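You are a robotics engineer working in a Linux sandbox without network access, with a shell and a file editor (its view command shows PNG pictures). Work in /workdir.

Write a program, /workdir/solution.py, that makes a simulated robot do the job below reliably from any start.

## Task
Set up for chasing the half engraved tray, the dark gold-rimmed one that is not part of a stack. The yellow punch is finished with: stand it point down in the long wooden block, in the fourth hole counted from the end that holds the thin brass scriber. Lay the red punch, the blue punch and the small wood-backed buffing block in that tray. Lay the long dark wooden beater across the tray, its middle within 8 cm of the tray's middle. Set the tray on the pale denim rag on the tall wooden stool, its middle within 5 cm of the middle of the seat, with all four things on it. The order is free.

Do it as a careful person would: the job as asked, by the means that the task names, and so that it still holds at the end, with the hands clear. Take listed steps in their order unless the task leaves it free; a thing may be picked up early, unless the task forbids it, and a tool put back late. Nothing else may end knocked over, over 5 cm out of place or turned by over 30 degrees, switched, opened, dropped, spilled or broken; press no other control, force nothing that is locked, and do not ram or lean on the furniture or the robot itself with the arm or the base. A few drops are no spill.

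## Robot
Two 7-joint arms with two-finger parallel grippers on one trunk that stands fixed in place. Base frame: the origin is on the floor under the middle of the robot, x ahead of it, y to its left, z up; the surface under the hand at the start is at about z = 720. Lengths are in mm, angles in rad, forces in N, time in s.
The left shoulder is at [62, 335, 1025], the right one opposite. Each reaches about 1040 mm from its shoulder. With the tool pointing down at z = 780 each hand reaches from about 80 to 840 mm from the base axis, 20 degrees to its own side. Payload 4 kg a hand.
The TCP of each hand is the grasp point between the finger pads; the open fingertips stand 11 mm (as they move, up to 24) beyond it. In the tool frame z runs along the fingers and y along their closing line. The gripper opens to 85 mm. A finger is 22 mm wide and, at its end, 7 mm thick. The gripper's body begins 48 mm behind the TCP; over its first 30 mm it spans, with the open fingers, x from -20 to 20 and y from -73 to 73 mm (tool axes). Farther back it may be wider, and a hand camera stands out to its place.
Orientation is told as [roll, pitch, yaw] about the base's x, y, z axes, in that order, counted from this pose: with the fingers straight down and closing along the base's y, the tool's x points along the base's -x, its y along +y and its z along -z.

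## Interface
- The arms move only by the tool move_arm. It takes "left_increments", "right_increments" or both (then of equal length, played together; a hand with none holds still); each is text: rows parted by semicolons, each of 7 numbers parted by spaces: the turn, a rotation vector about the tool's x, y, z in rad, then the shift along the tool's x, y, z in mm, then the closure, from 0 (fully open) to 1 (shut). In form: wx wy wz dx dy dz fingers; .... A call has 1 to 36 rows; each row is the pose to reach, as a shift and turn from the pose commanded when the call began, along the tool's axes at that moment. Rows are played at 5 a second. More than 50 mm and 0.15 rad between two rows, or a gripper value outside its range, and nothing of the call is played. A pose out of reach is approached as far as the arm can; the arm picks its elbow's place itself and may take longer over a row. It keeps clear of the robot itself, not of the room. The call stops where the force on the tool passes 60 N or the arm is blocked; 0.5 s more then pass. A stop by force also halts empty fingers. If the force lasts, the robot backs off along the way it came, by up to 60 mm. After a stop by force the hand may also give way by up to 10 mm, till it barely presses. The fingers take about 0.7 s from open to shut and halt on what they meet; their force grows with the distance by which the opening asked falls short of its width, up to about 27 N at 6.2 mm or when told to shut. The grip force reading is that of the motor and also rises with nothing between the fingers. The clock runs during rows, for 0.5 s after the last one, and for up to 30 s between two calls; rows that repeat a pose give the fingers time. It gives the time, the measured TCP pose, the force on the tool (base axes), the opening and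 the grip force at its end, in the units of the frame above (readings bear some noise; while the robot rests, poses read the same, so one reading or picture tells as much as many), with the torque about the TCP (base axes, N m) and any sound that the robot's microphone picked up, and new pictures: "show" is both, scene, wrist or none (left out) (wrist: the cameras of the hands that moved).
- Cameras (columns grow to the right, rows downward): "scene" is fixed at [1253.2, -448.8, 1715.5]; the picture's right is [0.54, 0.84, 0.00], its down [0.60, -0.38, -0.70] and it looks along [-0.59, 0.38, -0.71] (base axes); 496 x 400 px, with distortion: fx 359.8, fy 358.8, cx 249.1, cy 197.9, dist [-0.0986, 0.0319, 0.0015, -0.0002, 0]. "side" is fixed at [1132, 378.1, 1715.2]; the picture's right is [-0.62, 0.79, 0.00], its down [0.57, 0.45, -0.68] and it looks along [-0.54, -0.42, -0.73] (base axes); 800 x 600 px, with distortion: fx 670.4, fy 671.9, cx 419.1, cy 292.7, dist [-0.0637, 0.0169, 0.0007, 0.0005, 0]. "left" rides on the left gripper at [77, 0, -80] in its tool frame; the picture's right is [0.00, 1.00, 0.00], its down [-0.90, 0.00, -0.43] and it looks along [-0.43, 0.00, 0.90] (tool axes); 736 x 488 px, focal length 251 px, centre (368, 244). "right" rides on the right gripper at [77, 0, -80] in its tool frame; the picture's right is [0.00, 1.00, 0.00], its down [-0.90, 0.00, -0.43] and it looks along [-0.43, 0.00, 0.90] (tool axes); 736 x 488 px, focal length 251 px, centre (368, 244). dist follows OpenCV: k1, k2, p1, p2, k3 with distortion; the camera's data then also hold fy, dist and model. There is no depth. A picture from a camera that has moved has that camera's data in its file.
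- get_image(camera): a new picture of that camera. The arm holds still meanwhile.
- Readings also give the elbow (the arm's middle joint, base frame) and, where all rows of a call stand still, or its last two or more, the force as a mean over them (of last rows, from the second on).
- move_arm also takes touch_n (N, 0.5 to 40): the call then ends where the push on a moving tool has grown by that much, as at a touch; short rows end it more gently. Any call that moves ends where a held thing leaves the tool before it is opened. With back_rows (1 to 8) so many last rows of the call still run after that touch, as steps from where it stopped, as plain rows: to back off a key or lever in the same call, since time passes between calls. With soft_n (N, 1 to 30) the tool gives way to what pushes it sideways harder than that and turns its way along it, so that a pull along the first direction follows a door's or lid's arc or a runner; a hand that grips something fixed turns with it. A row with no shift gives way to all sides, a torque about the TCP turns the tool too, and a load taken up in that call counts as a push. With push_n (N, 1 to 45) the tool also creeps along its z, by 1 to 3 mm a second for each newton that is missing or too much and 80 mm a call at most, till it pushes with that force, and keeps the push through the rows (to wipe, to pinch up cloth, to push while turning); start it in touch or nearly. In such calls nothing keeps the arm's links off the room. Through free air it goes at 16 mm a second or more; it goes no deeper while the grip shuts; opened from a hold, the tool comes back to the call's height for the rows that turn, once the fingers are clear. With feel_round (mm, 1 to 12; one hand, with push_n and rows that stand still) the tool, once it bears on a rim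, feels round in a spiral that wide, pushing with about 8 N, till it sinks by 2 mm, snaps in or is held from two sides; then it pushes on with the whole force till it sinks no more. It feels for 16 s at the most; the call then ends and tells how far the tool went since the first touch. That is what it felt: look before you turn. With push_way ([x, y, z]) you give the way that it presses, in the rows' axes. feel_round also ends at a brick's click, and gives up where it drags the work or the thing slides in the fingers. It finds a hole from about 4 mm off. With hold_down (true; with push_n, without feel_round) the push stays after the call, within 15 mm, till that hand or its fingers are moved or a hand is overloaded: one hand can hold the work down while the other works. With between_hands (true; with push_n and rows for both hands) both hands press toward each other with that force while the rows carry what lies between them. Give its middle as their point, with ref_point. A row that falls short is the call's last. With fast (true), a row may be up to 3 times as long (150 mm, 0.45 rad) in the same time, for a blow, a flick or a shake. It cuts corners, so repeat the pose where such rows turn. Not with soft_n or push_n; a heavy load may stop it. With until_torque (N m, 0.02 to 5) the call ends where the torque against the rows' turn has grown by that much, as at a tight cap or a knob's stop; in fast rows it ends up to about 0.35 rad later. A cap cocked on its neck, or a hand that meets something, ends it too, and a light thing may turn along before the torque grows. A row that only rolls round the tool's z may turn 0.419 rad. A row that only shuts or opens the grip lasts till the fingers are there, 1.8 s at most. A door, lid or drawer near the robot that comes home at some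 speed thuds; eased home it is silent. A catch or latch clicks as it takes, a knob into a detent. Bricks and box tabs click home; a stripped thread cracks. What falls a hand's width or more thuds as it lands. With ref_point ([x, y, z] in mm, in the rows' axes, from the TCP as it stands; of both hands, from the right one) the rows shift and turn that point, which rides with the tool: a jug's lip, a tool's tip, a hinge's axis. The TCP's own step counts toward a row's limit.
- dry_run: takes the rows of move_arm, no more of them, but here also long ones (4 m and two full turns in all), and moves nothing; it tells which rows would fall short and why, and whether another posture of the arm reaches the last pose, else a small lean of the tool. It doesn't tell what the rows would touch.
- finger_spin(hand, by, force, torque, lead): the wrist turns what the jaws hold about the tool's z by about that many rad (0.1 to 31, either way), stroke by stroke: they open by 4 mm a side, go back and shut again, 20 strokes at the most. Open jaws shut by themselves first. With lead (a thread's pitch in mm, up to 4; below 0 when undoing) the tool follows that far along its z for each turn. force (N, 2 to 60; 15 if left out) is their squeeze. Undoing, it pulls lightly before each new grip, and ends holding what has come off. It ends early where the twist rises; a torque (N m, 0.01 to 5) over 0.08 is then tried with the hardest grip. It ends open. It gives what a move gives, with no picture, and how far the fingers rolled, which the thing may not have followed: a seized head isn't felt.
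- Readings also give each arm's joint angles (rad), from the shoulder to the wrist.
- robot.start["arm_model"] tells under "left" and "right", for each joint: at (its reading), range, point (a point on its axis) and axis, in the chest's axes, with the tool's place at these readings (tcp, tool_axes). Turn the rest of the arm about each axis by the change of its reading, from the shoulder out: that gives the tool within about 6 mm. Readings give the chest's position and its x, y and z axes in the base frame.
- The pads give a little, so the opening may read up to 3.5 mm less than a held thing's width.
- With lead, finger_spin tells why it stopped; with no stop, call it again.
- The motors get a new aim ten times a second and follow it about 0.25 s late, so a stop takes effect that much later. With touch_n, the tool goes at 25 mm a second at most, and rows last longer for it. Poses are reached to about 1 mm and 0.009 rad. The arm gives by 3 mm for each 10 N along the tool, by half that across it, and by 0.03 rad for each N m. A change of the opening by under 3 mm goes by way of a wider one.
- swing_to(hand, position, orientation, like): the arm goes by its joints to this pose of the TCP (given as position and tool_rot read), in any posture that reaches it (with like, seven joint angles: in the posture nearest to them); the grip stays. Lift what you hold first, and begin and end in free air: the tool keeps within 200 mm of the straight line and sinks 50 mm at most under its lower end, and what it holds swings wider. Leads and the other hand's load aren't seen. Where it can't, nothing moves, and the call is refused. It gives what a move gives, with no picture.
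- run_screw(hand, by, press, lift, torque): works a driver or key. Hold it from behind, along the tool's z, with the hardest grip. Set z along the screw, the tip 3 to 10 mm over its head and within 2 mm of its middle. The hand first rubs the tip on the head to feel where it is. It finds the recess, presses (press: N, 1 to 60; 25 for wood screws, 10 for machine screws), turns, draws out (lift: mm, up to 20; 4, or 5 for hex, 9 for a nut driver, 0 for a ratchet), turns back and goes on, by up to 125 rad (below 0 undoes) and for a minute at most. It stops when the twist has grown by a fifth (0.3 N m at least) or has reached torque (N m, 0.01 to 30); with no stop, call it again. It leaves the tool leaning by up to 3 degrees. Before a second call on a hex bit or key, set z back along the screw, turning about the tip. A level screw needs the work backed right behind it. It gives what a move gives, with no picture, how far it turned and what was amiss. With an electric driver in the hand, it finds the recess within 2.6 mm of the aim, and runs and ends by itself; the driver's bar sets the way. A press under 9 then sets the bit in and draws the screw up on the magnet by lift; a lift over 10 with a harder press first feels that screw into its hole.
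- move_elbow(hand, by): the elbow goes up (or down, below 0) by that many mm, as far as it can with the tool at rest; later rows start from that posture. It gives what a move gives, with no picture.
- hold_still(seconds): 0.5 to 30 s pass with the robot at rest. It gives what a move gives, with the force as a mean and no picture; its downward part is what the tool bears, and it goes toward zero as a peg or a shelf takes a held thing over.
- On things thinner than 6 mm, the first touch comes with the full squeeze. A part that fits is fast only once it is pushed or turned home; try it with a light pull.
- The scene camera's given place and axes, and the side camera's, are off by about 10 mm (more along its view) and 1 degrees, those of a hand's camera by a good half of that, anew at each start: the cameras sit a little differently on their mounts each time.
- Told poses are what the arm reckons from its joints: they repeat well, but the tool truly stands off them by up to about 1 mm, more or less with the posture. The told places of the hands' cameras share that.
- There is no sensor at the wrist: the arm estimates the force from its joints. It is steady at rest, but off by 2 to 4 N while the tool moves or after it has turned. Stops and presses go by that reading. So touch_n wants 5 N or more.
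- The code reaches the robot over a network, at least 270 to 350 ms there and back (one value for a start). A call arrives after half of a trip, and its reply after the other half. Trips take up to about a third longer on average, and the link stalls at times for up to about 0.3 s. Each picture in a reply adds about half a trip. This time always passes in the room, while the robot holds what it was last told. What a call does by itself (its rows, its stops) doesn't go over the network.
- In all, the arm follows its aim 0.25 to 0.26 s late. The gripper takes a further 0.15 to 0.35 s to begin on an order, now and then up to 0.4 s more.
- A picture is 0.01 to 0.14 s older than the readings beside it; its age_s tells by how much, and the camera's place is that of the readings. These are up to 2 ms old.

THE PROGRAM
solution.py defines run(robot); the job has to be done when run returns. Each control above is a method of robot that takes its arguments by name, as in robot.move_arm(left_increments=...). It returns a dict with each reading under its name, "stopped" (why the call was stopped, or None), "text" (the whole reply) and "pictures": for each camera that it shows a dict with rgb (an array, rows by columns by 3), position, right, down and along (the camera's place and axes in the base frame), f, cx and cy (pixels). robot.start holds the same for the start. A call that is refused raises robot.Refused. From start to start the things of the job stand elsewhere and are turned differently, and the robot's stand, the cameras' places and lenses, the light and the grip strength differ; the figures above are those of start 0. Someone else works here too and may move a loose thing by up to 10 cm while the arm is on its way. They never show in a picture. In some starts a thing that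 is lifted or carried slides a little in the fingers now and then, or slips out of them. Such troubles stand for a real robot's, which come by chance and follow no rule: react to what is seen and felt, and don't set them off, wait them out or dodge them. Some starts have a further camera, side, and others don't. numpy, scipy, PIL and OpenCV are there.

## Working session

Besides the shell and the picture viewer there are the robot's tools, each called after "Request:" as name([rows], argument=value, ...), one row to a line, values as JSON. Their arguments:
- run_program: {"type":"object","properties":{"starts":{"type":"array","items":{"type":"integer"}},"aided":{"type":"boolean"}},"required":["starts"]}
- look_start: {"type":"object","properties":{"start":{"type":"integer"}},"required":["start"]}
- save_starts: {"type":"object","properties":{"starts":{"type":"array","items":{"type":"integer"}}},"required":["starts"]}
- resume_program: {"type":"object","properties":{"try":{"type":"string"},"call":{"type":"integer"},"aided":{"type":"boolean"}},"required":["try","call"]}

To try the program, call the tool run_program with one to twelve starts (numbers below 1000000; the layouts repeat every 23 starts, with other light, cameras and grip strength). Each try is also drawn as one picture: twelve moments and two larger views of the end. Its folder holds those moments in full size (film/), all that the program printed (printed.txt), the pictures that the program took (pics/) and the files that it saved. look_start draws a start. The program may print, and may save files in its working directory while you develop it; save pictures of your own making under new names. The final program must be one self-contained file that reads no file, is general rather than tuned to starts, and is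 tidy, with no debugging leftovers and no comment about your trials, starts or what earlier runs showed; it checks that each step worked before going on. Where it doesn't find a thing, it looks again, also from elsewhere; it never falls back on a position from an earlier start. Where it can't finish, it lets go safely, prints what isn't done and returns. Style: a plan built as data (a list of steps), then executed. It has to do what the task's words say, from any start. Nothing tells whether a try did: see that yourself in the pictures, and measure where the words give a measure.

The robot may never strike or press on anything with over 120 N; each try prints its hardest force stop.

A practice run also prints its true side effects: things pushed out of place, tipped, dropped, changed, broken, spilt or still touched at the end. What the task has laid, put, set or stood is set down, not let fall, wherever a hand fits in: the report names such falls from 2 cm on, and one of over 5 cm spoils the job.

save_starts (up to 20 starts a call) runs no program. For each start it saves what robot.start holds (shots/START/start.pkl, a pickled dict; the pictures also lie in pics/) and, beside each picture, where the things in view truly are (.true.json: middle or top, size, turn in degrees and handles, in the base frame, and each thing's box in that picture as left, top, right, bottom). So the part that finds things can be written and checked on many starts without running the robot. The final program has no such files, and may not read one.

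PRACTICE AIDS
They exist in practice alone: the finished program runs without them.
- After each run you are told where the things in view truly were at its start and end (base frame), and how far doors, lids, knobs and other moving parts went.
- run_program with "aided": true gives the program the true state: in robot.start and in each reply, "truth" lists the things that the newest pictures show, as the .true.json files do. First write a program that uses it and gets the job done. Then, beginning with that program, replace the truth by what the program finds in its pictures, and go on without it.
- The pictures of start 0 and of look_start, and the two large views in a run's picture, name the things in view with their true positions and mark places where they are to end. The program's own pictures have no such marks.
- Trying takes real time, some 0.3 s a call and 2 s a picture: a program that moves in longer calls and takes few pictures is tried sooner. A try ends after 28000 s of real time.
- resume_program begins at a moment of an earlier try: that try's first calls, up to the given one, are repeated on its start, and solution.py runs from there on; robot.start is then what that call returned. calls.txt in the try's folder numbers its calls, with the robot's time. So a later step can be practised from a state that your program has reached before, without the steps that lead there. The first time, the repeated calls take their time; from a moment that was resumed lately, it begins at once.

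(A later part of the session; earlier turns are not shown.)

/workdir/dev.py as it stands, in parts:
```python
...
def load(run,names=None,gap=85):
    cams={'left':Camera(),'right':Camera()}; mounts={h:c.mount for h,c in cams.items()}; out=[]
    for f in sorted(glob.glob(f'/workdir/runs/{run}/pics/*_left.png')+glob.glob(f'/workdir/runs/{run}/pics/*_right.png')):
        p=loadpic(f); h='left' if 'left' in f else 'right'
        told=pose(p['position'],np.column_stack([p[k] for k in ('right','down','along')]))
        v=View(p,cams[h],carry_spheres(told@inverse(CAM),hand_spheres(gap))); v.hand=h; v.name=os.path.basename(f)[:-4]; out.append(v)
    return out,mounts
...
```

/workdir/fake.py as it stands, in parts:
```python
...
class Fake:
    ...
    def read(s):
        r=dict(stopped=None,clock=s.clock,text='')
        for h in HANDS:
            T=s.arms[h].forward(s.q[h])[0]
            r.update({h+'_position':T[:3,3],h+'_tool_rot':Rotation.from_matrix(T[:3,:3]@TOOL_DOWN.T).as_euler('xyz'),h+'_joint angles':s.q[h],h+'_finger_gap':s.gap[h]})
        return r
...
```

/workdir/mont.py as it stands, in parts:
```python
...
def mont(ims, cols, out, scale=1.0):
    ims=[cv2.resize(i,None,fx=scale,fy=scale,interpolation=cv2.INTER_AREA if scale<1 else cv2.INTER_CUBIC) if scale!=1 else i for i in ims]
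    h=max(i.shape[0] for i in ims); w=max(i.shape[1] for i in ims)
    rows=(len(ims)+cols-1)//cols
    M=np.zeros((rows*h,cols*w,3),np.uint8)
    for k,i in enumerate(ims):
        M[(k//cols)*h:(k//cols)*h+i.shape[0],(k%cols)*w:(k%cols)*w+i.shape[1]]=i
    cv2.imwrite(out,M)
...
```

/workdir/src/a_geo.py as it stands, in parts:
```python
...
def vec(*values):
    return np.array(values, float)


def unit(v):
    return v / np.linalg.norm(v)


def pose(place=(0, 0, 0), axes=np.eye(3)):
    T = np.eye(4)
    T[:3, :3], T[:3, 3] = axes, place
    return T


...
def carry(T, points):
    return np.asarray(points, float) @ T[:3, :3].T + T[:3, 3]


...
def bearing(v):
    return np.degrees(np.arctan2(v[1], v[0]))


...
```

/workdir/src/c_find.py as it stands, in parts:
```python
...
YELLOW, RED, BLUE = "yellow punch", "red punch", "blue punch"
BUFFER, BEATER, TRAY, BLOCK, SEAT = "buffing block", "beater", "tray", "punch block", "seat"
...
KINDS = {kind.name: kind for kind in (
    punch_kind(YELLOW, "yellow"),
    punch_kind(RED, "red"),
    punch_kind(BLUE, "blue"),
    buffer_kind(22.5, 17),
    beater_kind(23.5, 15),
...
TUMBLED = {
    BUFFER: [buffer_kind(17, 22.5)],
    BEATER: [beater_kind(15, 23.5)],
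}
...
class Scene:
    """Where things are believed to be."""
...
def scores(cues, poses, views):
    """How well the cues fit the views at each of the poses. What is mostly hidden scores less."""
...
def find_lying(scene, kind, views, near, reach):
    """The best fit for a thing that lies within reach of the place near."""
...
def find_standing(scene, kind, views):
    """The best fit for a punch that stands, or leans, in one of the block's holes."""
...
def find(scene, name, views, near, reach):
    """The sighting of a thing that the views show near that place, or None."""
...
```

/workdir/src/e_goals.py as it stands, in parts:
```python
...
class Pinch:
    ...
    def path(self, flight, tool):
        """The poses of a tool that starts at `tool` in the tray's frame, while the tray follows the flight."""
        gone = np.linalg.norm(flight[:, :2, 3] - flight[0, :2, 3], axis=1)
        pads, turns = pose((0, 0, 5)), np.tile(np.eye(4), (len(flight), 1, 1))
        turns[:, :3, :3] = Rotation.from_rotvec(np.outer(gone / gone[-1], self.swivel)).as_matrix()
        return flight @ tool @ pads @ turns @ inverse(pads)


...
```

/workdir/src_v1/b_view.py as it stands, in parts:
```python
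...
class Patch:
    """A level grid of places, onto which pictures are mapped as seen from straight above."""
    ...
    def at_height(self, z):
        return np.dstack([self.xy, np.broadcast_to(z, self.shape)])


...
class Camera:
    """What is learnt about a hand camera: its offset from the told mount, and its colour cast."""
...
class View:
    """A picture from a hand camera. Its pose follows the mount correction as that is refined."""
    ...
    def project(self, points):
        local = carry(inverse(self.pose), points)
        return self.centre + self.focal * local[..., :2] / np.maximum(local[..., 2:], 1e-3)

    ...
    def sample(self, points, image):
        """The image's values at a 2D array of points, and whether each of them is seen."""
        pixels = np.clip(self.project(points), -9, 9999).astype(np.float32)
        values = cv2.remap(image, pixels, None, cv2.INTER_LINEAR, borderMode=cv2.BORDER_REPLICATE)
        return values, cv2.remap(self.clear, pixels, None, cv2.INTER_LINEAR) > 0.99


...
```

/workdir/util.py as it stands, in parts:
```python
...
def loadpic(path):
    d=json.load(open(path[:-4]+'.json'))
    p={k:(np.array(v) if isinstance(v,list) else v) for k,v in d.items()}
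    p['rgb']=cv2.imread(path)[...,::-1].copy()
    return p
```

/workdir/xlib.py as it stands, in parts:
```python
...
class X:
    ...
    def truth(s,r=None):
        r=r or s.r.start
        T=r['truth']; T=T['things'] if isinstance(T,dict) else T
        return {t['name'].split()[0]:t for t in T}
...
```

```bash
cd /workdir; cat log.py ed.py lg.py fake.py fall.sh mk.sh; ls runs
```

```text
# ---- development logging (not part of the final program)
import time as _time, pickle as _pickle
np.set_printoptions(precision=1, suppress=True, linewidth=200)
_LOG = open('log.txt', 'w', buffering=1)
_KEY = {YELLOW: 'yellow', RED: 'red', BLUE: 'blue', BUFFER: 'felt', BEATER: 'wooden', TRAY: 'half'}
_S = dict(truth={}, calls=0, views=[])
def _log(*a): print(*a, file=_LOG)
def _truth(r):
    T = r.get('truth')
    if T:
        T = T['things'] if isinstance(T, dict) else T
        _S['truth'] = {t['name'].split()[0]: t for t in T}
class _Spy:
    def __init__(s, robot): s.r = robot; s.start = robot.start; s.Refused = robot.Refused; _truth(robot.start)
    def get_image(s, **kw):
        r = s.r.get_image(**kw); _S['calls'] += 1; _truth(r)
        _log('  #%d pic %s' % (_S['calls'], kw['camera']), *['%s%s/%s/%s' % (k[:3], np.array(t['centre']), t.get('yaw'), t.get('tilt')) for k, t in _S['truth'].items() if 'centre' in t and k in _KEY.values()]); return r
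    def __getattr__(s, name):
        def call(**kw):
            r = getattr(s.r, name)(**kw); _S['calls'] += 1
            extra = [l for l in r['text'].split('\n') if l and not l.startswith(('clock', 'left_', 'right_', 'chest'))]
            for h in [kw['hand']] if 'hand' in kw else [h for h in HANDS if h + '_increments' in kw]:
              _log('  #%d %s t=%.0f %s n=%d%s p=%s F=%s gap=%.1f gf=%.0f q=%s %s' % (_S['calls'], name[:4], r['clock'], h[0], kw.get(h + '_increments', '').count(';') + 1, ' touch' if 'touch_n' in kw else '', np.array(r[h + '_position']), np.array(r[h + '_wrist_force']), r[h + '_finger_gap'], r[h + '_finger_force'], ' '.join('%.2f' % v for v in r[h + '_joint angles']), ' | '.join(e[:90] for e in extra)))
            return r
        return call
def _wrap(cls, name, before=None, after=None):
    f = getattr(cls, name)
    def g(s, *a, **k):
        if before: before(s, *a, **k)
        try: r = f(s, *a, **k)
        except Setback as e:
            if name in ('perform', 'survey', 'empty_hands'): _log('SETBACK', e)
            raise
        if after: after(s, r, *a, **k)
        return r
    setattr(cls, name, g)
def _spot(s, r, name, views, near, reach):
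    T = s.scene.poses.get(name); t = _S['truth'].get(_KEY.get(name))
    e = ''
    if r and t and len(views) == 1: e = 'err=%s yaw %.0f' % (T[:3, 3] - t['centre'], (bearing(T[:3, 0]) - t['yaw'] + 90) % 180 - 90 if name in (RED, BUFFER, BEATER) else 0)
    _log('    spot %s %s %.2f %s %s %s' % ('block' if name == BLOCK else name[:6], 'ok' if r else 'MISSING', find.score, T[:3, 3] if r else '', ('standing' if standing(T) else '%.0f' % bearing(T[:3, 0])) if r else '', e))
_wrap(Looker, 'spot', after=_spot)
_wrap(Looker, 'survey', after=lambda s, r: _log('SURVEY table %.1f seat %s %s stacks %s tools %d mounts %s' % (s.scene.table, s.scene.poses.get(SEAT, np.eye(4))[:3, 3], np.array(s.scene.seat_half or 0), s.scene.stacks, len(s.scene.tools), [c.mount * (1, 1, 1, 1e3, 1e3, 1e3) for c in s.body.cameras.values()])))
_wrap(Worker, 'perform', before=lambda s, n, g: _log('STEP', n, 'cpu=%.0f' % _time.process_time()))
_wrap(Worker, 'empty_hands')
_wrap(Worker, 'close_on', after=lambda s, r, h, T, g: _log('  CLOSE', g.name, r, 'tool-grasp', s.body.tool(h)[:3, 3] - (T @ g.tool)[:3, 3], 'z', s.body.tool(h)[:3, 2] * 100))
_wrap(Worker, 'lower', after=lambda s, r, *a: _log('  LOWER %.1f' % r))
_wrap(Worker, 'carry_to', after=lambda s, r, *a: _log('  AIM', r[:3, 3], '%.0f' % bearing(r[:3, 0])))
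_wrap(Worker, 'insert', after=lambda s, r, h, aim: _log('  INSERT', r, s.body.tool(h)[:3, 3] - (aim @ s.body.loads[h].grip.tool)[:3, 3]))
def _travel(s, paths):
    _S['q'] = {}
    for hand, path in paths.items():
        q = s.body.angles(hand)
        for T in path: q, _ = s.body.arms[hand].follow(T, q)
        _S['q'][hand] = q
_wrap(Mover, 'travel', before=_travel, after=lambda s, r, p: _log('  TRAVEL qdiff', *['%.2f' % np.abs(q - s.body.angles(h)).max() for h, q in _S['q'].items()]))
def _pd(p):
    T = p.grip.tool; side = bearing(T[:3, 3]); L = about('z', -side) @ T[:3, :3]
    return 'side%.0f/sk%.0f/sw%.0f' % (side, np.degrees(np.arcsin(-L[1, 2])), np.degrees(np.linalg.norm(p.swivel)))
_wrap(Porter, 'plan_carrying', after=lambda s, r, g: _log('  CARRYPLAN', r and (r[0][:3, 3], '%.0f' % bearing(r[0][:3, 0]), [_pd(p) for p, _ in r[1].values()])))
_REC = open('rec.pkl', 'wb')
def _view(s, r, hand, picture=None):
    r.index = len(_S['views']); _S['views'].append(1)
    _pickle.dump(('view', dict(index=r.index, hand=hand, blockers=r.blockers.astype(np.float32), truth=dict(_S['truth']), colour=r.camera.table_colour)), _REC); _REC.flush()
_wrap(Body, 'view', after=_view)
def _pre(s, name, views, near, reach):
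    c = s.scene
    _pickle.dump(('spot', dict(name=name, views=[v.index for v in views], near=near, reach=reach, mounts={h: k.mount.copy() for h, k in s.body.cameras.items()},
        halves={n: k.half for n, k in c.kinds.items()}, scene={k: v for k, v in vars(c).items() if k != 'kinds'})), _REC); _REC.flush()
_wrap(Looker, 'spot', before=_pre)
_run = run
def run(robot):
    _run(_Spy(robot)); _log('END cpu=%.0f' % _time.process_time())
def sub(p,*pairs):
    s=open(p).read()
    for a,b in pairs:
        assert s.count(a)==1,(p,a,s.count(a)); s=s.replace(a,b)
    open(p,'w').write(s)
def between(p,a,b,new):
    s=open(p).read(); i=s.index(a); j=s.index(b,i); open(p,'w').write(s[:i]+new+s[j:])
A,B,C,D,E,F=['src/'+n for n in 'a_geo.py b_view.py c_find.py d_body.py e_goals.py f_work.py'.split()]
import sys,re
# lg.py run pattern before after : compact view of a log
L=open(f'/workdir/runs/{sys.argv[1]}/log.txt').read().split('\n')
pat,b,a=sys.argv[2],int(sys.argv[3]),int(sys.argv[4]); keep=sys.argv[5].split(',') if len(sys.argv)>5 else []
def short(l):
    l=re.sub(r'(left|right) joints allow.*?\]( \| )?','',l); l=re.sub(r' +',' ',l).replace('[ ','[')
    if 'q' not in keep: l=re.sub(r' q=[-\d. ]+',' ',l)
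    if ' pic ' in l: l=' '.join(l.split(' ')[:4])+' '+' '.join(m for m in re.findall(r'[a-z]{3}\[[^\]]*\]/\S+',l) if m[:3] in keep)
    if 'spot' in l and keep and not any(k in l for k in [{'fel':'buff','woo':'beat','hal':'tray'}.get(k,k) for k in keep if k!='q']): return None
    return l[:170]
idx=sorted({j for i,l in enumerate(L) if re.search(pat,l) for j in range(max(0,i-b),min(len(L),i+a+1))})
for k,j in enumerate(idx):
    if k and j!=idx[k-1]+1 and a+b: print('..')
    s=short(L[j])
    if s and not s.startswith(' TRAVEL'): print(s)
import glob, sys, time, pickle
exec(''.join(open(f).read() for f in sorted(glob.glob('/workdir/src/[a-f]_*.py'))))
from util import truth, start
np.set_printoptions(precision=2,suppress=True,linewidth=170)
class Fake:
    class Refused(Exception): pass
    def __init__(s,n):
        s.start=start(n); s.arms={h:Arm(s.start,h) for h in HANDS}; s.q={h:vec(*s.start[h+'_joint angles']) for h in HANDS}
        for a in s.arms.values(): a.limits=a.limits+np.outer(JOINT_MARGINS,(-1,1))*0.7
        s.gap={h:85. for h in HANDS}; s.clock=0; s.calls=0; s.width=0; s.start=dict(s.start,**s.read()); s.qs=[]
    def read(s):
        r=dict(stopped=None,clock=s.clock,text='')
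        for h in HANDS:
            T=s.arms[h].forward(s.q[h])[0]
            r.update({h+'_position':T[:3,3],h+'_tool_rot':Rotation.from_matrix(T[:3,:3]@TOOL_DOWN.T).as_euler('xyz'),h+'_joint angles':s.q[h],h+'_finger_gap':s.gap[h]})
        return r
    def move_arm(s,touch_n=None,**kw):
        s.calls+=1
        for h in HANDS:
            if h+'_increments' in kw:
                rows=np.array([r.split() for r in kw[h+'_increments'].split(';')],float); T0=s.arms[h].forward(s.q[h])[0]; prev=np.eye(4)
                for r in rows:
                    D=pose(r[3:6],turn(r[:3])); assert alike(prev,D,50,8.59),(prev,D); prev=D
                    q,ok=s.arms[h].follow(T0@D,s.q[h])
                    if not ok: print('   LIMIT',h,q); 
                    s.q[h]=q
                s.gap[h]=max(85*(1-r[6]),s.width if r[6]==1 else 0); dt=0.2*len(rows)+0.85
        s.clock+=dt
        return s.read()
def setup(w,n,jig=None):
    sc=w.scene; T=truth(n); C=vec(*T['half']['centre'])
    sc.poses={TRAY:level(C),BLOCK:level(C+(0,300,0),90),YELLOW:level(T['yellow']['centre'],0),RED:level(C+(-188,220,-14.5),0),BLUE:upright(C+(0,360,35),0),
      BUFFER:level(T['felt']['centre'],T['felt']['yaw']),BEATER:level(T['wooden']['centre'],T['wooden']['yaw']),SEAT:level(C+(402,222,335),28)}
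    sc.seat_half=(190,115); sc.stacks=[vec(C[0]+133,C[1]+625,1010)]; sc.block_read=True; sc.bare=C
    sc.tools=[pose((-100,0,21-34),turn(np.radians([0,10,0])))@upright((0,0,79),0),upright((-60,0,39),0)]
    if jig: jig(sc)
class W(Porter):
    def survey(s):
        list(s.outlooks(OUTLOOKS))
        setup(s,N,JIG); s.look(s.scene.place(SEAT),380); s.look(s.scene.place(BLOCK),290,-50)
    def refresh(s,view,sought=()): s.scene.doubtful.clear()
    def spot(s,name,*a): s.scene.doubtful.discard(name); return True
    def lower(s,hand,goal,beyond): s.body.line(hand,goal,5); return 0
    def close_on(s,hand,T,grip):
        s.body.robot.width=grip.width; r=Worker.close_on(s,hand,T,grip); z=s.body.tool(hand)[:3,2]
        if grip.name!=TRAY: LOG.append('%s %s az%.0f/l%.0f'%(grip.name[:4],hand[0],bearing(s.body.tool(hand)[:3,0] if z[2]<-0.99 else z),np.degrees(np.arccos(min(1,-z[2])))))
        if VERB: print('  take',LOG[-1],T[:3,3],s.body.angles(hand),'t=%.0f cpu=%.1f'%(s.body.robot.clock,time.time()-T0))
        return r
    def unload(s,hand,T):
        z=s.body.tool(hand)[:3,2]; pass
        LOG.append('>%.0f'%bearing(s.body.tool(hand)[:3,0] if z[2]<-0.99 else z))
        if VERB: print('  put ',T[:3,3],LOG[-1],carry(inverse(level(s.scene.place(TRAY),bearing(s.scene.place(TRAY)))),T[:3,3]) if TRAY in s.scene.poses else '',s.body.angles(hand),'t=%.0f cpu=%.1f'%(s.body.robot.clock,time.time()-T0))
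        Worker.unload(s,hand,T)
    def plan_carrying(s,goal):
        t=time.time(); r=Porter.plan_carrying(s,goal)
        def d(p):
            T=p.grip.tool; side=bearing(T[:3,3]); L=about('z',-side)@T[:3,:3]
            return 'side%.0f/sk%.0f/sw%.0f/%s'%(side,np.degrees(np.arcsin(-L[1,2])),np.degrees(np.linalg.norm(p.swivel)),'out' if L[0,0]>0.01 else 'in' if L[0,0]<-0.01 else 'y%+.0f'%L[1,0])
        LOG.append('[%.0fs d=%.0f %s]'%(time.time()-t,bearing(r[0][:3,0]),' '.join(d(p) for p,_ in r[1].values())) if r else 'NOPLAN'); return r
Body.view=lambda *a:1
RealWorker=Worker
def go(n,jig=None,verb=False):
    global N,JIG,VERB,LOG,T0,Worker
    N,JIG,VERB,LOG,T0=n,jig,verb,[],time.time(); r=Fake(n)
    g=dict(globals(),Porter=W); import types; types.FunctionType(run.__code__,g)(r)
    print(n,'t=%.0f calls=%d cpu=%.0f'%(r.clock,r.calls,time.time()-T0),*LOG)
if __name__=='__main__':
    a=list(map(int,sys.argv[1:]))
    for n in a: go(n,verb=len(a)==1)
cd /workdir; (timeout 550 python fake.py 0 1 2 3 4 5 6 7 8 9 10 11 > /tmp/f1.txt 2>&1 & timeout 550 python fake.py 12 13 14 15 16 17 18 19 20 21 22 > /tmp/f2.txt 2>&1; wait); cat /tmp/f1.txt /tmp/f2.txt | grep -v Done | uniq -c | cut -c7- | sed 's/ az/ /g;s/calls=[0-9]* //'
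#!/bin/sh
cd /workdir; cat src/[a-f]_*.py log.py > solution.py
003_start0
004_start0
005_start0
006_start1
007_start1
008_start0
008_start2
008_start3
008_start4
009_start0
009_start10
009_start11
009_start12
009_start13
009_start14
009_start15
009_start5
009_start6
009_start7
009_start8
009_start9
010_start13
010_start14
010_start6
011_start0
011_start3
012_start14
012_start6
013_start14
014_start14
015_start0
015_start1
015_start13
015_start3
```

```bash
cd /workdir; ls runs/015_start13/pics | head -8; ls runs/015_start13/pics | wc -l; ls runs/*/rec.pkl; cat runs/015_start13/pics/$(ls runs/015_start13/pics | grep json | head -3 | tail -1); cat util.py dev.py mont.py; python lg.py 015_start13 "STEP half|STEP tray|SETBACK" 14 3 fel,hal | tail -70
```

```text
000_left.json
000_left.png
000_right.json
000_right.png
000_scene.json
000_scene.png
000_side.json
000_side.png
100
runs/015_start0/rec.pkl
runs/015_start1/rec.pkl
runs/015_start13/rec.pkl
runs/015_start3/rec.pkl
{"position": [714.8, 654.3, 1802.3], "right": [-0.967, 0.2549, 0.0], "down": [0.203, 0.7701, -0.6047], "along": [-0.1541, -0.5848, -0.7964], "f": 369.4, "cx": 249.1, "cy": 197.9, "fy": 368.5, "dist": [-0.0986, 0.0319, 0.0015, -0.0002, 0], "model": "radial", "age_s": 0.098}import pickle, json, glob, cv2, numpy as np
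from mont import mont
def start(s): return pickle.load(open(f'/workdir/shots/{s}/start.pkl','rb'))
def truth(s):
    th={}
    for f in glob.glob(f'/workdir/shots/{s}/pics/*.true.json'):
        for t in json.load(open(f))['things']: th[t['name'].split()[0]]=t
    return th
def proj(p,P):
    P=np.asarray(P,float)-p['position']
    x=P@p['right']; y=P@p['down']; z=P@p['along']
    z=np.where(z>1,z,np.nan); x=x/z; y=y/z
    if 'dist' in p:
        k1,k2,p1,p2,k3=p['dist']; r=x*x+y*y; g=1+k1*r+k2*r*r+k3*r**3
        x,y=x*g+2*p1*x*y+p2*(r+2*x*x), y*g+p1*(r+2*y*y)+2*p2*x*y
    return np.stack([p['f']*x+p['cx'],p.get('fy',p['f'])*y+p['cy']],-1)
def ortho(p,c,z,half,res=1.0):
    n=int(2*half/res); a=(np.arange(n)-n/2+.5)*res
    X,Y=np.meshgrid(c[0]-a,c[1]-a,indexing='ij')
    uv=np.nan_to_num(proj(p,np.stack([X,Y,np.full_like(X,z)],-1)),nan=-1).astype(np.float32)
    return cv2.remap(p['rgb'][...,::-1].copy(),uv[...,0],uv[...,1],cv2.INTER_CUBIC)
def loadpic(path):
    d=json.load(open(path[:-4]+'.json'))
    p={k:(np.array(v) if isinstance(v,list) else v) for k,v in d.items()}
    p['rgb']=cv2.imread(path)[...,::-1].copy()
    return p
import glob, json, os, time, sys, re
exec(''.join(open(f).read() for f in sorted(glob.glob('/workdir/src/[a-c]_*.py'))))
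from util import truth, loadpic
from mont import mont
np.set_printoptions(precision=2,suppress=True,linewidth=170)
CAM=pose((77,0,-80),np.column_stack([(0,1,0),unit(vec(-0.9,0,-0.43)),unit(vec(-0.43,0,0.9))]))
def load(run,names=None,gap=85):
    cams={'left':Camera(),'right':Camera()}; mounts={h:c.mount for h,c in cams.items()}; out=[]
    for f in sorted(glob.glob(f'/workdir/runs/{run}/pics/*_left.png')+glob.glob(f'/workdir/runs/{run}/pics/*_right.png')):
        p=loadpic(f); h='left' if 'left' in f else 'right'
        told=pose(p['position'],np.column_stack([p[k] for k in ('right','down','along')]))
        v=View(p,cams[h],carry_spheres(told@inverse(CAM),hand_spheres(gap))); v.hand=h; v.name=os.path.basename(f)[:-4]; out.append(v)
    return out,mounts
def bgr(a): return np.clip(a[...,::-1],0,255).astype(np.uint8).copy()
STARTS=[0,5,6,7,8,9,10,11,12,13,14,15]

import pickle
def loadcal(s):
    vs,m=load(f'009_start{s}'); tab,mm=pickle.load(open('/workdir/cal.pkl','rb'))[s]
    for h in m: m[h][:]=mm[h]
    for v in vs: v.mask()
    return vs[:-2],tab
def top(v,c,z,half,step):
    P=Patch(c,half,step); im,seen=v.sample(P.at_height(z),v.rgb); im=im.copy(); im[~seen]=im[~seen]*0.5+vec(70,0,70)
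    return bgr(im)
import sys, cv2, numpy as np
def mont(ims, cols, out, scale=1.0):
    ims=[cv2.resize(i,None,fx=scale,fy=scale,interpolation=cv2.INTER_AREA if scale<1 else cv2.INTER_CUBIC) if scale!=1 else i for i in ims]
    h=max(i.shape[0] for i in ims); w=max(i.shape[1] for i in ims)
    rows=(len(ims)+cols-1)//cols
    M=np.zeros((rows*h,cols*w,3),np.uint8)
    for k,i in enumerate(ims):
        M[(k//cols)*h:(k//cols)*h+i.shape[0],(k%cols)*w:(k%cols)*w+i.shape[1]]=i
    cv2.imwrite(out,M)
if __name__=='__main__':
    out=sys.argv[1]; cols=int(sys.argv[2]); sc=float(sys.argv[3])
    mont([cv2.imread(f) for f in sys.argv[4:]],cols,out,sc)
 #218 move t=552 r n=10 p=[443.8 -184.9 868.6] F=[-0.8 0.2 -0.6] gap=22.1 gf=0 
 #219 move t=554 l n=1 p=[407.4 143.9 756.8] F=[0.5 -1.8 -0.9] gap=22.1 gf=0 
 #220 move t=557 l n=10 p=[394.3 187.1 870.5] F=[0.3 -1.7 -1.7] gap=22.1 gf=0 
SETBACK an arm could not follow the tray from the posture that it is in
STEP tray cpu=58
 #221 move t=560 r n=11 p=[350.5 -429.1 1100.3] F=[-0.9 1. 0.8] gap=22.1 gf=0 
 CARRYPLAN (array([885.6, 218.8, 1097. ]), '0', ['side118/sk-10/sw18', 'side-94/sk-20/sw12'])
..
 #227 move t=574 r n=11 p=[444. -184. 868.8] F=[-1. 1.1 1.2] gap=22.1 gf=0 
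 #228 pic right hal[477. 5. 741.]/-90.0/0 fel[476. 76. 748.]/0.0/0
 spot tray ok 0.41 [474.7 4.9 741.9] 0 err=[-2.3 -0.1 0.9] yaw 0
 #229 move t=576 r n=5 p=[442.8 -184.1 782.7] F=[-0.2 -1.1 0.6] gap=22.1 gf=0 
 #230 move t=580 r n=11 touch p=[464.4 -146.4 754.3] F=[-2.1 -0.4 -0.6] gap=22.1 gf=0 
 #231 move t=581 r n=1 p=[464.4 -146. 754.7] F=[-1.1 2. 2.1] gap=3.7 gf=23 
 CLOSE tray True tool-grasp [0.3 0.7 0.8] z [39.5 71.3 -57.9]
 #232 move t=582 r n=1 p=[464.2 -146.3 754.6] F=[-1. 0.8 0.1] gap=22.1 gf=0 
 #233 move t=585 r n=10 p=[443.5 -184.7 868.7] F=[-0.9 1.2 0.2] gap=22.1 gf=0 
 #234 move t=587 l n=1 p=[405.7 143. 755.7] F=[0.4 1.5 0.5] gap=22.1 gf=0 
 #235 move t=590 l n=10 p=[393.2 184.9 870.8] F=[-0.2 0.8 -0.3] gap=22.1 gf=0 
SETBACK an arm could not follow the tray from the posture that it is in
STEP tray cpu=61
 #236 move t=593 r n=11 p=[349.7 -431.2 1100. ] F=[-1.7 -0.5 1.9] gap=22.1 gf=0 
 CARRYPLAN (array([885.6, 218.8, 1097. ]), '0', ['side118/sk-10/sw18', 'side-94/sk-20/sw12'])
..
 #242 move t=606 r n=10 p=[441.6 -184.7 867.7] F=[-1.1 0.6 -0.3] gap=22.1 gf=0 
 #243 pic right hal[477. 5. 741.]/-90.0/0 fel[476. 77. 748.]/0.0/0
 spot tray ok 0.40 [473.6 5.4 741.9] 0 err=[-3.4 0.4 0.9] yaw 0
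 #244 move t=609 r n=5 p=[443.3 -183.5 783.3] F=[-1.2 2.9 -0.6] gap=22.1 gf=0 
 #245 move t=612 r n=11 touch p=[463.1 -146.5 754.3] F=[0.7 -3. 0.5] gap=22.1 gf=0 
 #246 move t=614 r n=1 p=[463.4 -145.8 754.7] F=[0.8 -0.7 4.1] gap=3.7 gf=24 
 CLOSE tray True tool-grasp [0.4 0.4 0.8] z [39.3 71.4 -57.9]
 #247 move t=616 r n=1 p=[463.5 -145.9 754.7] F=[0.2 -2.5 0.6] gap=22.1 gf=0 
 #248 move t=618 r n=10 p=[441.1 -185.1 869. ] F=[0.4 -2.8 -0.8] gap=22.1 gf=0 
 #249 move t=620 l n=1 p=[404.9 142.8 755.2] F=[1. -1.4 0.5] gap=22.1 gf=0 
 #250 move t=623 l n=10 p=[392.8 184.8 870.2] F=[0.5 -0.6 1.1] gap=22.1 gf=0 
SETBACK an arm could not follow the tray from the posture that it is in
STEP tray cpu=64
 #251 move t=626 r n=11 p=[349.7 -429.9 1099.5] F=[-0.4 -2.8 1.4] gap=22.1 gf=0 
 CARRYPLAN (array([885.6, 218.8, 1097. ]), '0', ['side118/sk-10/sw18', 'side-94/sk-20/sw12'])
..
 #257 move t=640 r n=11 p=[441.8 -184.2 867.5] F=[0. -2.7 0.8] gap=22.1 gf=0 
 #258 pic right hal[476. 6. 741.]/-90.0/0 fel[476. 77. 748.]/0.0/0
 spot tray ok 0.41 [473.9 5.7 741.9] 0 err=[-2.1 -0.3 0.9] yaw 0
 #259 move t=643 r n=5 p=[442.5 -183.4 783.4] F=[1.6 -3.7 0. ] gap=22.1 gf=0 
 #260 move t=646 r n=11 touch p=[464. -146. 753.7] F=[-1.4 0.9 -0.2] gap=22.1 gf=0 
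 #261 move t=648 r n=1 p=[464.2 -145.2 754.6] F=[-1.3 3.2 4.3] gap=3.9 gf=22 
 CLOSE tray True tool-grasp [0.9 0.7 0.7] z [39.4 71.4 -57.8]
 #262 move t=649 r n=1 p=[464.2 -145.4 754.7] F=[-2.3 0.7 -0.2] gap=22.1 gf=0 
 #263 move t=652 r n=10 p=[442.3 -185.2 869. ] F=[-0.3 0.4 -1.2] gap=22.1 gf=0 
 #264 move t=654 l n=1 p=[404.5 143.7 756. ] F=[1.2 1. -1.1] gap=22.1 gf=0 
 #265 move t=657 l n=10 p=[391.9 185.8 870.9] F=[1.3 2.2 -1.5] gap=22.1 gf=0 
SETBACK an arm could not follow the tray from the posture that it is in
STEP tray cpu=67
 #266 move t=660 r n=11 p=[351.9 -429.6 1100.5] F=[-1.2 -0.4 0.9] gap=22.1 gf=0 
 CARRYPLAN (array([885.6, 218.8, 1097. ]), '0', ['side118/sk-10/sw18', 'side-94/sk-20/sw12'])
..
 #272 move t=674 r n=11 p=[441.7 -183.9 868.3] F=[-2.3 0.3 -0.3] gap=22.1 gf=0 
 #273 pic right hal[476. 6. 741.]/-90.0/0 fel[475. 78. 748.]/0.0/0
 spot tray ok 0.40 [474.3 6.2 741.9] 0 err=[-1.7 0.2 0.9] yaw 0
 #274 move t=677 r n=5 p=[444.1 -183.3 783.4] F=[-2.3 -0.3 -0.3] gap=22.1 gf=0 
 #275 move t=680 r n=11 touch p=[463.7 -145.3 753.8] F=[0.5 -0.2 -0.4] gap=22.1 gf=0 
 #276 move t=682 r n=1 p=[463.6 -144.6 754.7] F=[1.3 3.1 1.3] gap=3.7 gf=22 
 CLOSE tray True tool-grasp [-0.1 0.8 0.8] z [39.4 71.2 -58.1]
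 #277 move t=683 r n=1 p=[463.2 -145.2 754.1] F=[0.8 0. -0.1] gap=22.1 gf=0 
 #278 move t=686 r n=10 p=[443.1 -183.3 868.1] F=[0.6 1.2 -0.2] gap=22.1 gf=0 
 #279 move t=688 l n=1 p=[403.4 143.1 754. ] F=[1. -0.5 0.5] gap=22.1 gf=0 
 #280 move t=690 l n=10 p=[391.9 183.4 869.8] F=[1. -0.1 1.1] gap=22.1 gf=0 
SETBACK an arm could not follow the tray from the posture that it is in
 #281 move t=696 l n=24 p=[353.5 435.9 1102.3] F=[0.2 -4. 0.6] gap=22.1 gf=0 
 #282 move t=697 l n=1 p=[350.2 429.6 1099.4] F=[-0.8 -2.2 0.7] gap=22.1 gf=0 
```

```bash
cd /workdir; cat > rp.py <<'EOF'
# replay of recorded spots
import glob, json, os, time, sys, re, pickle
exec(''.join(open(f).read() for f in sorted(glob.glob('/workdir/src/[a-c]_*.py'))))
from util import loadpic
from mont import mont
np.set_printoptions(precision=1,suppress=True,linewidth=170)
KEY = {YELLOW: 'yellow', RED: 'red', BLUE: 'blue', BUFFER: 'felt', BEATER: 'wooden', TRAY: 'half'}
class Run:
    def __init__(s,run):
        s.run=run; s.vrec=[]; s.spots=[]; s.cams={h:Camera() for h in ('left','right')}; s.cache={}
        f=open(f'/workdir/runs/{run}/rec.pkl','rb')
        while True:
            try: k,d=pickle.load(f)
            except EOFError: break
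            if k=='view': s.vrec.append(d)
            elif k=='spot': s.spots.append(d)
        s.files=sorted(glob.glob(f'/workdir/runs/{run}/pics/*_left.png')+glob.glob(f'/workdir/runs/{run}/pics/*_right.png'))
        for d in s.vrec: s.cams[d['hand']].table_colour=d['colour']
    def view(s,i):
        if i not in s.cache:
            if len(s.cache)>14: s.cache.pop(next(iter(s.cache)))
            d=s.vrec[i]; assert d['hand'] in s.files[i]
            v=View(loadpic(s.files[i]),s.cams[d['hand']],d['blockers'].astype(float)); v.index=i; v.truth=d['truth']; v.hand=d['hand']; v.name=os.path.basename(s.files[i])[:-4]; s.cache[i]=v
        return s.cache[i]
    def setup(s,d):
        if any((s.cams[h].mount!=m).any() for h,m in d['mounts'].items()): s.cache={}
        for h,m in d['mounts'].items(): s.cams[h].mount[:]=m
        sc=Scene(); vars(sc).update(pickle.loads(pickle.dumps(d['scene'])))
        for n,h in d['halves'].items():
            sc.kinds[n]=next((k for k in [KINDS[n],*TUMBLED.get(n,[])] if k.half==h),KINDS[n])
        return sc,[s.view(i) for i in d['views']]
def bgr(a): return np.clip(a[...,::-1],0,255).astype(np.uint8).copy()
def top(v,c,z,half,step):
    P=Patch(c,half,step); im,seen=v.sample(P.at_height(z),v.rgb); im=im.copy(); im[~seen]=im[~seen]*0.5+vec(70,0,70)
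    return bgr(im)
def draw(v,sc,T,kind,im=None):
    im=bgr(v.rgb) if im is None else im
    for p in v.project(carry(T,kind.cues[0][1])): cv2.circle(im,tuple(int(x) for x in np.clip(p,-99,9999)),0,(0,255,0),-1)
    return im
def crop(v,im,P,r,out=240):
    u,w=np.clip(v.project(np.asarray(P,float)),0,(735,487)).astype(int); im=cv2.copyMakeBorder(im,r,r,r,r,cv2.BORDER_CONSTANT)
    return cv2.resize(im[w:w+2*r,u:u+2*r],(out,out),interpolation=cv2.INTER_CUBIC)
EOF
grep -n "spot buff\|STEP\|SETBACK" runs/015_start13/log.txt | cut -c1-130 | head -40; cat runs/015_start13/printed.txt | sort | uniq -c
```

```text
18:    spot buffin ok 0.82 [343.9 302.  737.7] 125 
35:STEP blue punch cpu=14
66:STEP yellow punch cpu=18
105:    spot buffin ok 0.88 [344.8 302.  737.9] 123 err=[-0.2 -1.   0.9] yaw -1
106:STEP red punch cpu=24
137:STEP buffing block cpu=27
142:    spot buffin ok 0.94 [345.4 303.3 737.9] 125 err=[0.4 0.3 0.9] yaw 1
167:    spot buffin ok 0.93 [479.   71.1 748.9] -1 err=[-1.   0.1  0.9] yaw -1
168:STEP beater cpu=30
198:    spot buffin ok 0.89 [478.6  70.7 748.9] -1 err=[-1.4 -0.3  0.9] yaw -1
200:STEP tray cpu=34
207:    spot buffin ok 0.70 [450.3 200.3 737.9] 92 err=[-29.7 129.3 -10.1] yaw -88
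226:SETBACK an arm could not follow the tray from the posture that it is in
227:STEP buffing block cpu=37
228:SETBACK no hand can bring the buffing block to its place
229:STEP tray cpu=37
255:SETBACK an arm could not follow the tray from the posture that it is in
256:STEP tray cpu=40
282:SETBACK an arm could not follow the tray from the posture that it is in
283:STEP tray cpu=43
309:SETBACK an arm could not follow the tray from the posture that it is in
310:STEP tray cpu=46
336:SETBACK an arm could not follow the tray from the posture that it is in
337:STEP tray cpu=49
363:SETBACK an arm could not follow the tray from the posture that it is in
364:STEP tray cpu=52
390:SETBACK an arm could not follow the tray from the posture that it is in
391:STEP tray cpu=55
417:SETBACK an arm could not follow the tray from the posture that it is in
418:STEP tray cpu=58
444:SETBACK an arm could not follow the tray from the posture that it is in
445:STEP tray cpu=61
471:SETBACK an arm could not follow the tray from the posture that it is in
472:STEP tray cpu=64
498:SETBACK an arm could not follow the tray from the posture that it is in
499:STEP tray cpu=67
525:SETBACK an arm could not follow the tray from the posture that it is in
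      1 Not done: the buffing block was not seen to lie in the tray.
      1 Not done: the tray was not seen to stand on the middle of the seat.
     12 Setback: an arm could not follow the tray from the posture that it is in.
      1 Setback: no hand can bring the buffing block to its place.
```

```bash
cd /workdir; cat > t11.py <<'EOF'
from rp import *
R=Run('015_start13'); ims=[]
d=[d for d in R.spots if d['name']==BUFFER][5]
sc,vs=R.setup(d); s=find(sc,BUFFER,vs,d['near'],d['reach']); print(s.score,s.pose[:3,3],vs[0].name)
im=draw(vs[0],sc,s.pose,s.kind); im=draw(vs[0],sc,sc.poses[BUFFER],s.kind,im)
im[vs[0].clear<0.99]//=2
cv2.imwrite('v/a.png',im)
print(scores(s.kind.cues,sc.poses[BUFFER][None],vs))
EOF
python t11.py
```

```text
0.6958200691928383 [450.3 200.3 737.9] 132_left
[0.4]
```

View /workdir/v/a.png

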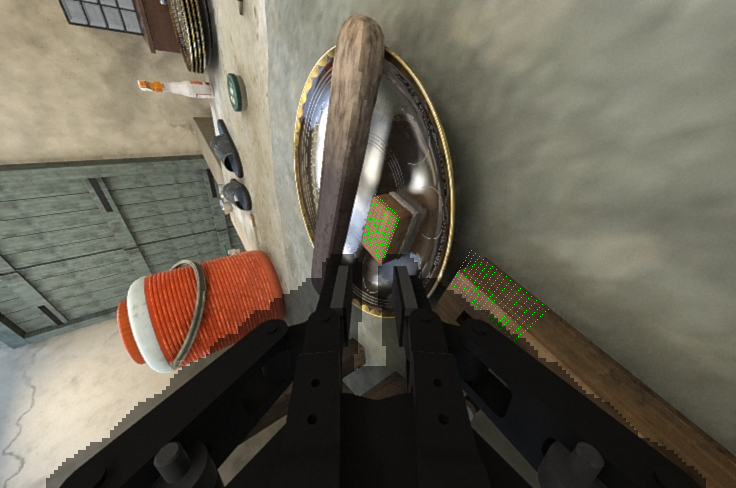

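```bash
cd /workdir; cat > t12.py <<'EOF'
from rp import *
for run in ('015_start0','015_start1','015_start3','015_start13'):
    R=Run(run); print(run)
    for d in R.spots:
        if d['name']!=BLOCK: continue
        sc,vs=R.setup(d); k=KINDS[BLOCK]; s=find_lying(sc,k,vs,d['near'],d['reach'])
        if s.pose is None: continue
        T=s.pose; al=scores(k.cues,np.array([T@pose((x,0,0)) for x in (-40,0,40)]),vs)
        old=sc.poses.get(BLOCK)
        print('  ',vs[0].name,len(vs),'%.2f'%s.score,T[:3,3],'%.1f'%bearing(T[:3,0]),'alias %.2f %.2f'%(al[0],al[2]),'old %.2f'%scores(k.cues,old[None],vs)[0] if old is not None else '')
EOF
python t12.py
```

```text
015_start0
   000_left 4 1.00 [530.  200.4 739.8] 90.0 alias 0.63 0.62 
   015_left 1 1.39 [529.6 201.4 739.8] 90.2 alias 0.90 0.88 old 1.35
   015_left 1 1.39 [530.  201.  740.2] 90.2 alias 0.91 0.88 old 1.37
   057_left 1 0.16 [528.4  91.7 740.2] 98.8 alias 0.08 0.06 old 0.00
   059_right 1 1.23 [532.3 199.  740.2] 90.3 alias 0.95 0.59 old 0.77
   097_left 1 1.34 [532.2 198.3 740.2] 89.5 alias 0.87 0.94 old 0.92
   133_left 1 1.28 [532.6 197.9 740.2] 89.5 alias 0.84 0.85 old 0.77
   135_left 1 1.22 [532.7 198.6 740.2] 89.6 alias 0.78 0.91 old 0.84
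   151_left 1 1.29 [533.  198.1 740.2] 89.6 alias 0.86 0.88 old 0.77
015_start1
   000_left 4 1.02 [528.  299.2 743.1] 89.8 alias 0.64 0.63 
   015_left 1 1.36 [527.7 301.3 743.1] 89.8 alias 0.90 0.97 old 1.20
   015_left 1 1.36 [528.  300.5 743.8] 90.0 alias 0.90 0.98 old 1.31
   056_left 1 0.15 [510.4 191.1 743.8] 70.7 alias 0.07 0.07 old 0.00
   058_right 1 1.23 [529.9 302.2 743.8] 89.6 alias 0.87 0.40 old 0.97
   073_left 1 1.35 [529.2 299.4 743.8] 90.0 alias 0.88 0.91 old 1.22
   085_left 1 1.28 [527.3 299.4 743.8] 89.8 alias 0.82 0.80 old 1.14
   106_left 1 1.26 [530.6 300.9 743.8] 90.0 alias 0.89 1.10 old 1.14
   123_left 1 1.32 [529.5 299.4 743.8] 90.0 alias 0.85 0.89 old 1.31
015_start3
   000_left 4 1.01 [526.8 248.  742. ] 90.0 alias 0.64 0.66 
   015_left 1 1.38 [527.1 249.2 742. ] 90.2 alias 0.91 0.94 old 1.32
   015_left 1 1.38 [527.5 249.1 742.5] 90.2 alias 0.91 0.94 old 1.38
   082_left 1 0.23 [528.1 131.6 742.5] 95.0 alias 0.17 0.13 old 0.00
   085_right 1 0.98 [529.3 251.4 742.5] 90.2 alias 0.76 0.27 old 0.72
   108_left 1 1.31 [527.5 248.3 742.5] 90.2 alias 0.85 0.92 old 1.30
015_start13
   000_left 4 1.01 [478.6 298.6 741.7] 90.0 alias 0.63 0.62 
   015_left 1 1.40 [478.6 299.2 741.7] 90.2 alias 0.97 0.96 old 1.39
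   015_left 1 1.40 [478.7 299.1 741.9] 90.2 alias 0.97 0.97 old 1.40
   056_left 1 0.16 [473.3 181.3 741.9] 90.3 alias 0.09 0.06 old 0.00
   058_right 1 1.25 [479.9 298.7 741.9] 89.5 alias 0.85 0.51 old 1.14
   069_left 1 1.36 [479.8 298.7 741.9] 90.0 alias 0.90 0.92 old 1.30
```

```bash
cd /workdir; cat > t13.py <<'EOF'
from rp import *
ims=[]
for run in ('015_start0','015_start1','015_start3','015_start13'):
    R=Run(run); print(run)
    for d in R.spots:
        n=d['name']
        if n not in (YELLOW,BLUE): continue
        sc,vs=R.setup(d); k=KINDS[n]; t=vs[0].truth.get(KEY[n])
        if BLOCK not in sc.poses or not t or abs(t.get('tilt',0))>1e9 or t['centre'][2]<765 or t['centre'][2]>800 or len(vs)>1: continue
        a=find_lying(sc,k,vs,d['near'],d['reach']); b=find_standing(sc,k,vs); v=vs[0]
        print('  ',n[:4],v.name,'lying %.2f standing %.2f'%(a.score,b.score),b.pose[:3,3]-t['centre'],'elev %.0f'%np.degrees(np.arcsin(unit(v.place-t['centre'])[2])),'tilt',t.get('tilt'))
        if n==YELLOW: ims.append(crop(v,bgr(v.rgb),t['centre'],40,200))
mont(ims,6,'v/a.png')
EOF
python t13.py
```

```text
015_start0
   blue 015_left lying 0.19 standing 0.69 [-0.5 -0.4 -1.3] elev 77 tilt 0
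   blue 015_left lying 0.20 standing 0.69 [-0.2 -0.9 -0.9] elev 77 tilt 0
   blue 019_left lying 0.44 standing 0.83 [-1.1  2.  -0.8] elev 62 tilt 0
   yell 097_left lying 0.34 standing 0.58 [-0.  -0.3  1.1] elev 89 tilt 16
   yell 131_left lying 0.48 standing 0.39 [-1.   1.4  0.9] elev 39 tilt 16
   yell 133_left lying 0.51 standing 0.76 [2.  1.4 0.8] elev 56 tilt 16
   yell 135_left lying 0.47 standing 0.41 [0.2 1.6 0.9] elev 40 tilt 16
   yell 151_left lying 0.34 standing 0.46 [1.1 1.6 0.9] elev 56 tilt 16
015_start1
   blue 015_left lying 0.23 standing 0.71 [-1.7 -0.7  1.9] elev 77 tilt 0
   blue 015_left lying 0.23 standing 0.71 [-1.4 -1.4  2.7] elev 77 tilt 0
   blue 018_left lying 0.30 standing 0.73 [-3.9  2.7  2.6] elev 65 tilt 0
   yell 073_left lying 0.19 standing 0.64 [-3.8 -5.2  2.7] elev 89 tilt 6
   yell 085_left lying 0.30 standing 0.45 [-4.  -1.8  2.7] elev 51 tilt 6
   yell 106_left lying 0.21 standing 0.32 [-2.3 -0.2  2.5] elev 64 tilt 6
   yell 123_left lying 0.18 standing 0.59 [-4.1 -5.2  2.7] elev 90 tilt 6
   yell 123_left lying 0.18 standing 0.59 [-4.1 -5.2  2.7] elev 90 tilt 6
015_start3
   blue 015_left lying 0.23 standing 0.75 [-3.3 -2.7  0.9] elev 75 tilt 0
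   blue 015_left lying 0.23 standing 0.75 [-3.2 -2.8  1.4] elev 75 tilt 0
   blue 018_left lying 0.46 standing 0.84 [-4.3  0.   1.4] elev 61 tilt 0
   yell 108_left lying 0.32 standing 0.55 [-8.2  0.9  3.2] elev 88 tilt 18
   yell 129_left lying 0.49 standing 0.64 [-4.9 -0.2  3. ] elev 57 tilt 18
015_start13
   blue 015_left lying 0.19 standing 0.66 [-1.7 -2.5  0.6] elev 77 tilt 0
   blue 015_left lying 0.19 standing 0.66 [-1.5 -2.7  0.9] elev 77 tilt 0
   blue 018_left lying 0.43 standing 0.83 [-3.2 -0.1  0.9] elev 62 tilt 0
   yell 069_left lying 0.24 standing 0.63 [ 3.1 -3.6  1.8] elev 89 tilt 8
```

View /workdir/v/a.png

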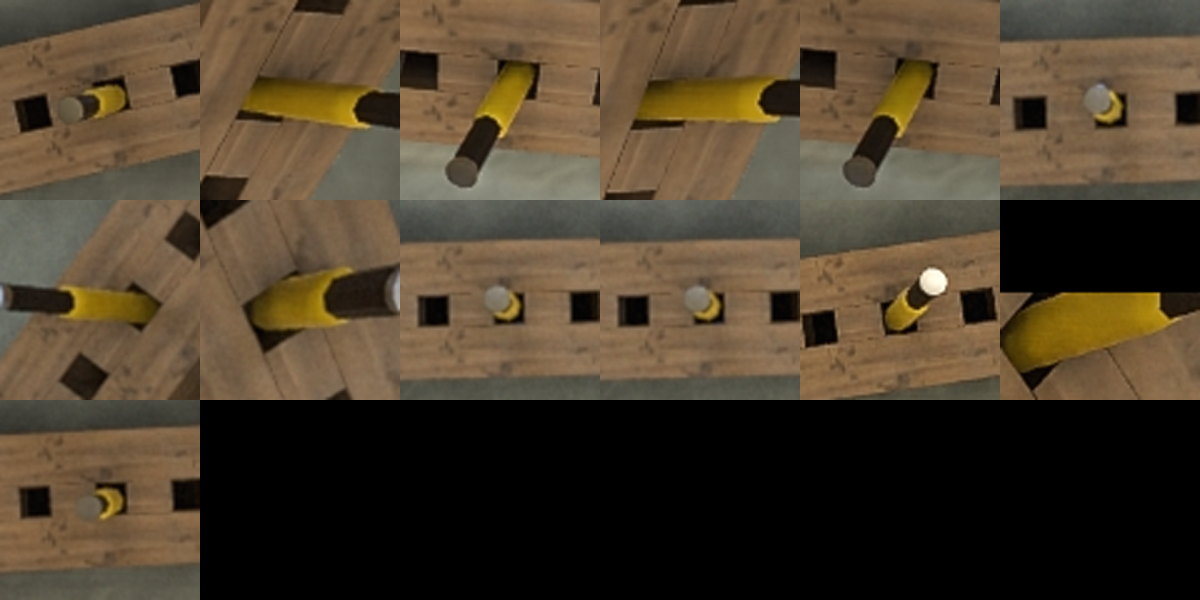

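```bash
cd /workdir; for r in 015_start0 015_start1 015_start3 015_start13; do echo == $r; python - <<EOF
import re
L=open('runs/$r/log.txt').read().split('\n')
i=[k for k,l in enumerate(L) if 'INSERT' in l][-1]
j=max(k for k in range(i) if 'AIM' in L[k])
c=max(k for k in range(i) if 'CLOSE' in L[k])
print(L[c-1][:110]); print(L[c][:100])
for l in L[c:j]:
    if ' pic ' in l: print(l[:22], re.findall(r'yel\[[^\]]*\]/\S+',l))
print(L[j])
for l in L[j+1:i+1]:
    if 'touch' in l or 'INSERT' in l: print(re.sub(r' q=[-\d. ]+',' ',l)[:110])
EOF
done
```

```text
== 015_start0
  #36 move t=112 l n=1 p=[489.  -98.7 758.3] F=[0.8 0.7 1.1] gap=12.5 gf=27 q=0.89 0.90 -0.01 1.50 0.46 0.58 1
  CLOSE yellow punch True tool-grasp [-0.4 -0.4  0.9] z [ 30.4  -1.2 -95.3]
  #41 pic left yel[530 ['yel[530. 219. 885.]/30.0/1']
  #43 pic right yel[53 ['yel[530. 219. 885.]/30.0/1']
  AIM [530.  221.  775.2] 120
  #46 move t=147 l n=21 touch p=[519.5 239.5 804.7] F=[ 0.6  0.6 -1.5] gap=10.9 gf=26 left joints allow a turn
  #49 move t=150 l n=10 touch p=[521.7 238.7 805. ] F=[-2.9 -0.5  3.4] gap=10.9 gf=27 left joints allow a turn
  #52 move t=155 l n=10 touch p=[517.4 240.6 804.9] F=[ 1.1  0.8 -0.9] gap=10.4 gf=28 left joints allow a turn
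  #55 move t=158 l n=10 touch p=[519.8 237.6 805. ] F=[0.5 2.4 1.6] gap=10.4 gf=27 left joints allow a turn ab
  #58 move t=162 l n=10 touch p=[520.7 239.7 804.7] F=[-1.1  1.1  1.1] gap=10.4 gf=27 left joints allow a turn
  #61 move t=166 l n=10 touch p=[517.1 238.9 804.9] F=[ 0.   1.5 -0.4] gap=10.4 gf=27 left joints allow a turn
  #64 move t=170 l n=10 touch p=[521.6 237.4 805.1] F=[-1.1  1.7  1.6] gap=10.4 gf=27 left joints allow a turn
  #67 move t=174 l n=10 touch p=[519.7 241.2 804.9] F=[ 0.8 -0.9  1.3] gap=10.4 gf=27 left joints allow a turn
  #70 move t=177 l n=10 touch p=[517.2 237.8 804.8] F=[ 0.3 -0.7  2.4] gap=10.4 gf=27 left joints allow a turn
  INSERT True [-2.4 -1.1 14.2]
== 015_start1
  #36 move t=102 l n=1 p=[486.4   1.2 759.1] F=[-0.1  2.6 -0.1] gap=12.9 gf=38 q=0.61 0.81 -0.26 1.80 0.96 0.4
  CLOSE yellow punch True tool-grasp [ 0.3 -0.1 -1.9] z [ 31.4  -1.7 -94.9]
  #41 pic left yel[528 ['yel[528. 319. 888.]/30.0/0']
  #43 pic right yel[52 ['yel[528. 320. 888.]/30.0/0']
  AIM [528.  320.5 778.8] 120
  #46 move t=133 l n=21 touch p=[517.5 339.1 801.3] F=[0.1 0.3 2.7] gap=12.5 gf=38 left joints allow a turn ab
  #49 move t=138 l n=7 touch p=[520.1 338.4 791.5] F=[-0.5  0.3  0.5] gap=12.5 gf=38 left joints allow a turn 
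  INSERT True [ 2.4 -0.1 -2.7]
== 015_start3
  #57 move t=164 l n=1 p=[479.3  33.2 760.9] F=[-0.8 -0.1  0.1] gap=12.8 gf=41 q=0.70 0.84 -0.19 1.69 0.78 0.7
  CLOSE yellow punch True tool-grasp [-0.  -0.4  0.2] z [ 27.5  20.6 -93.9]
  #61 pic left yel[529 ['yel[529. 266. 887.]/-154.0/0']
  #63 pic right yel[52 ['yel[528. 266. 887.]/-154.0/0']
  AIM [527.5 269.1 777.5] 120
  #66 move t=192 l n=21 touch p=[517.9 287.8 802.1] F=[ 0.7 -0.5 -0.3] gap=12.8 gf=40 left joints allow a turn
  #69 move t=196 l n=8 touch p=[520.1 287.8 801.7] F=[-0.1  0.5  1.3] gap=12.8 gf=40 left joints allow a turn 
  #72 move t=199 l n=8 touch p=[515.5 288.6 801.9] F=[1.2 0.8 1. ] gap=12.8 gf=41 left joints allow a turn abo
  #75 move t=203 l n=8 touch p=[517.7 284.7 802.3] F=[-0.2  1.7  0.6] gap=12.8 gf=41 left joints allow a turn 
  #78 move t=208 l n=8 touch p=[518.9 288.8 791.9] F=[-0.1  0.2  0.4] gap=12.8 gf=41 left joints allow a turn 
  INSERT True [ 1.8  1.7 -1. ]
== 015_start13
  #36 move t=105 l n=1 p=[437.5   0.9 757.9] F=[ 0.7 -0.3  0.7] gap=12.9 gf=26 q=0.74 0.76 -0.16 1.92 0.97 0.4
  CLOSE yellow punch True tool-grasp [ 0.3 -0.  -1.3] z [ 31.   -1.8 -95. ]
  #41 pic left yel[479 ['yel[479. 319. 889.]/28.0/0']
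  #43 pic right yel[47 ['yel[479. 319. 889.]/28.0/0']
  AIM [478.6 319.1 776.9] 120
  #46 move t=138 l n=21 touch p=[468.5 337.  790.4] F=[ 0.3 -1.3  0.5] gap=12.4 gf=26 left joints allow a turn
  INSERT True [ 0.3 -0.1 -2. ]
```

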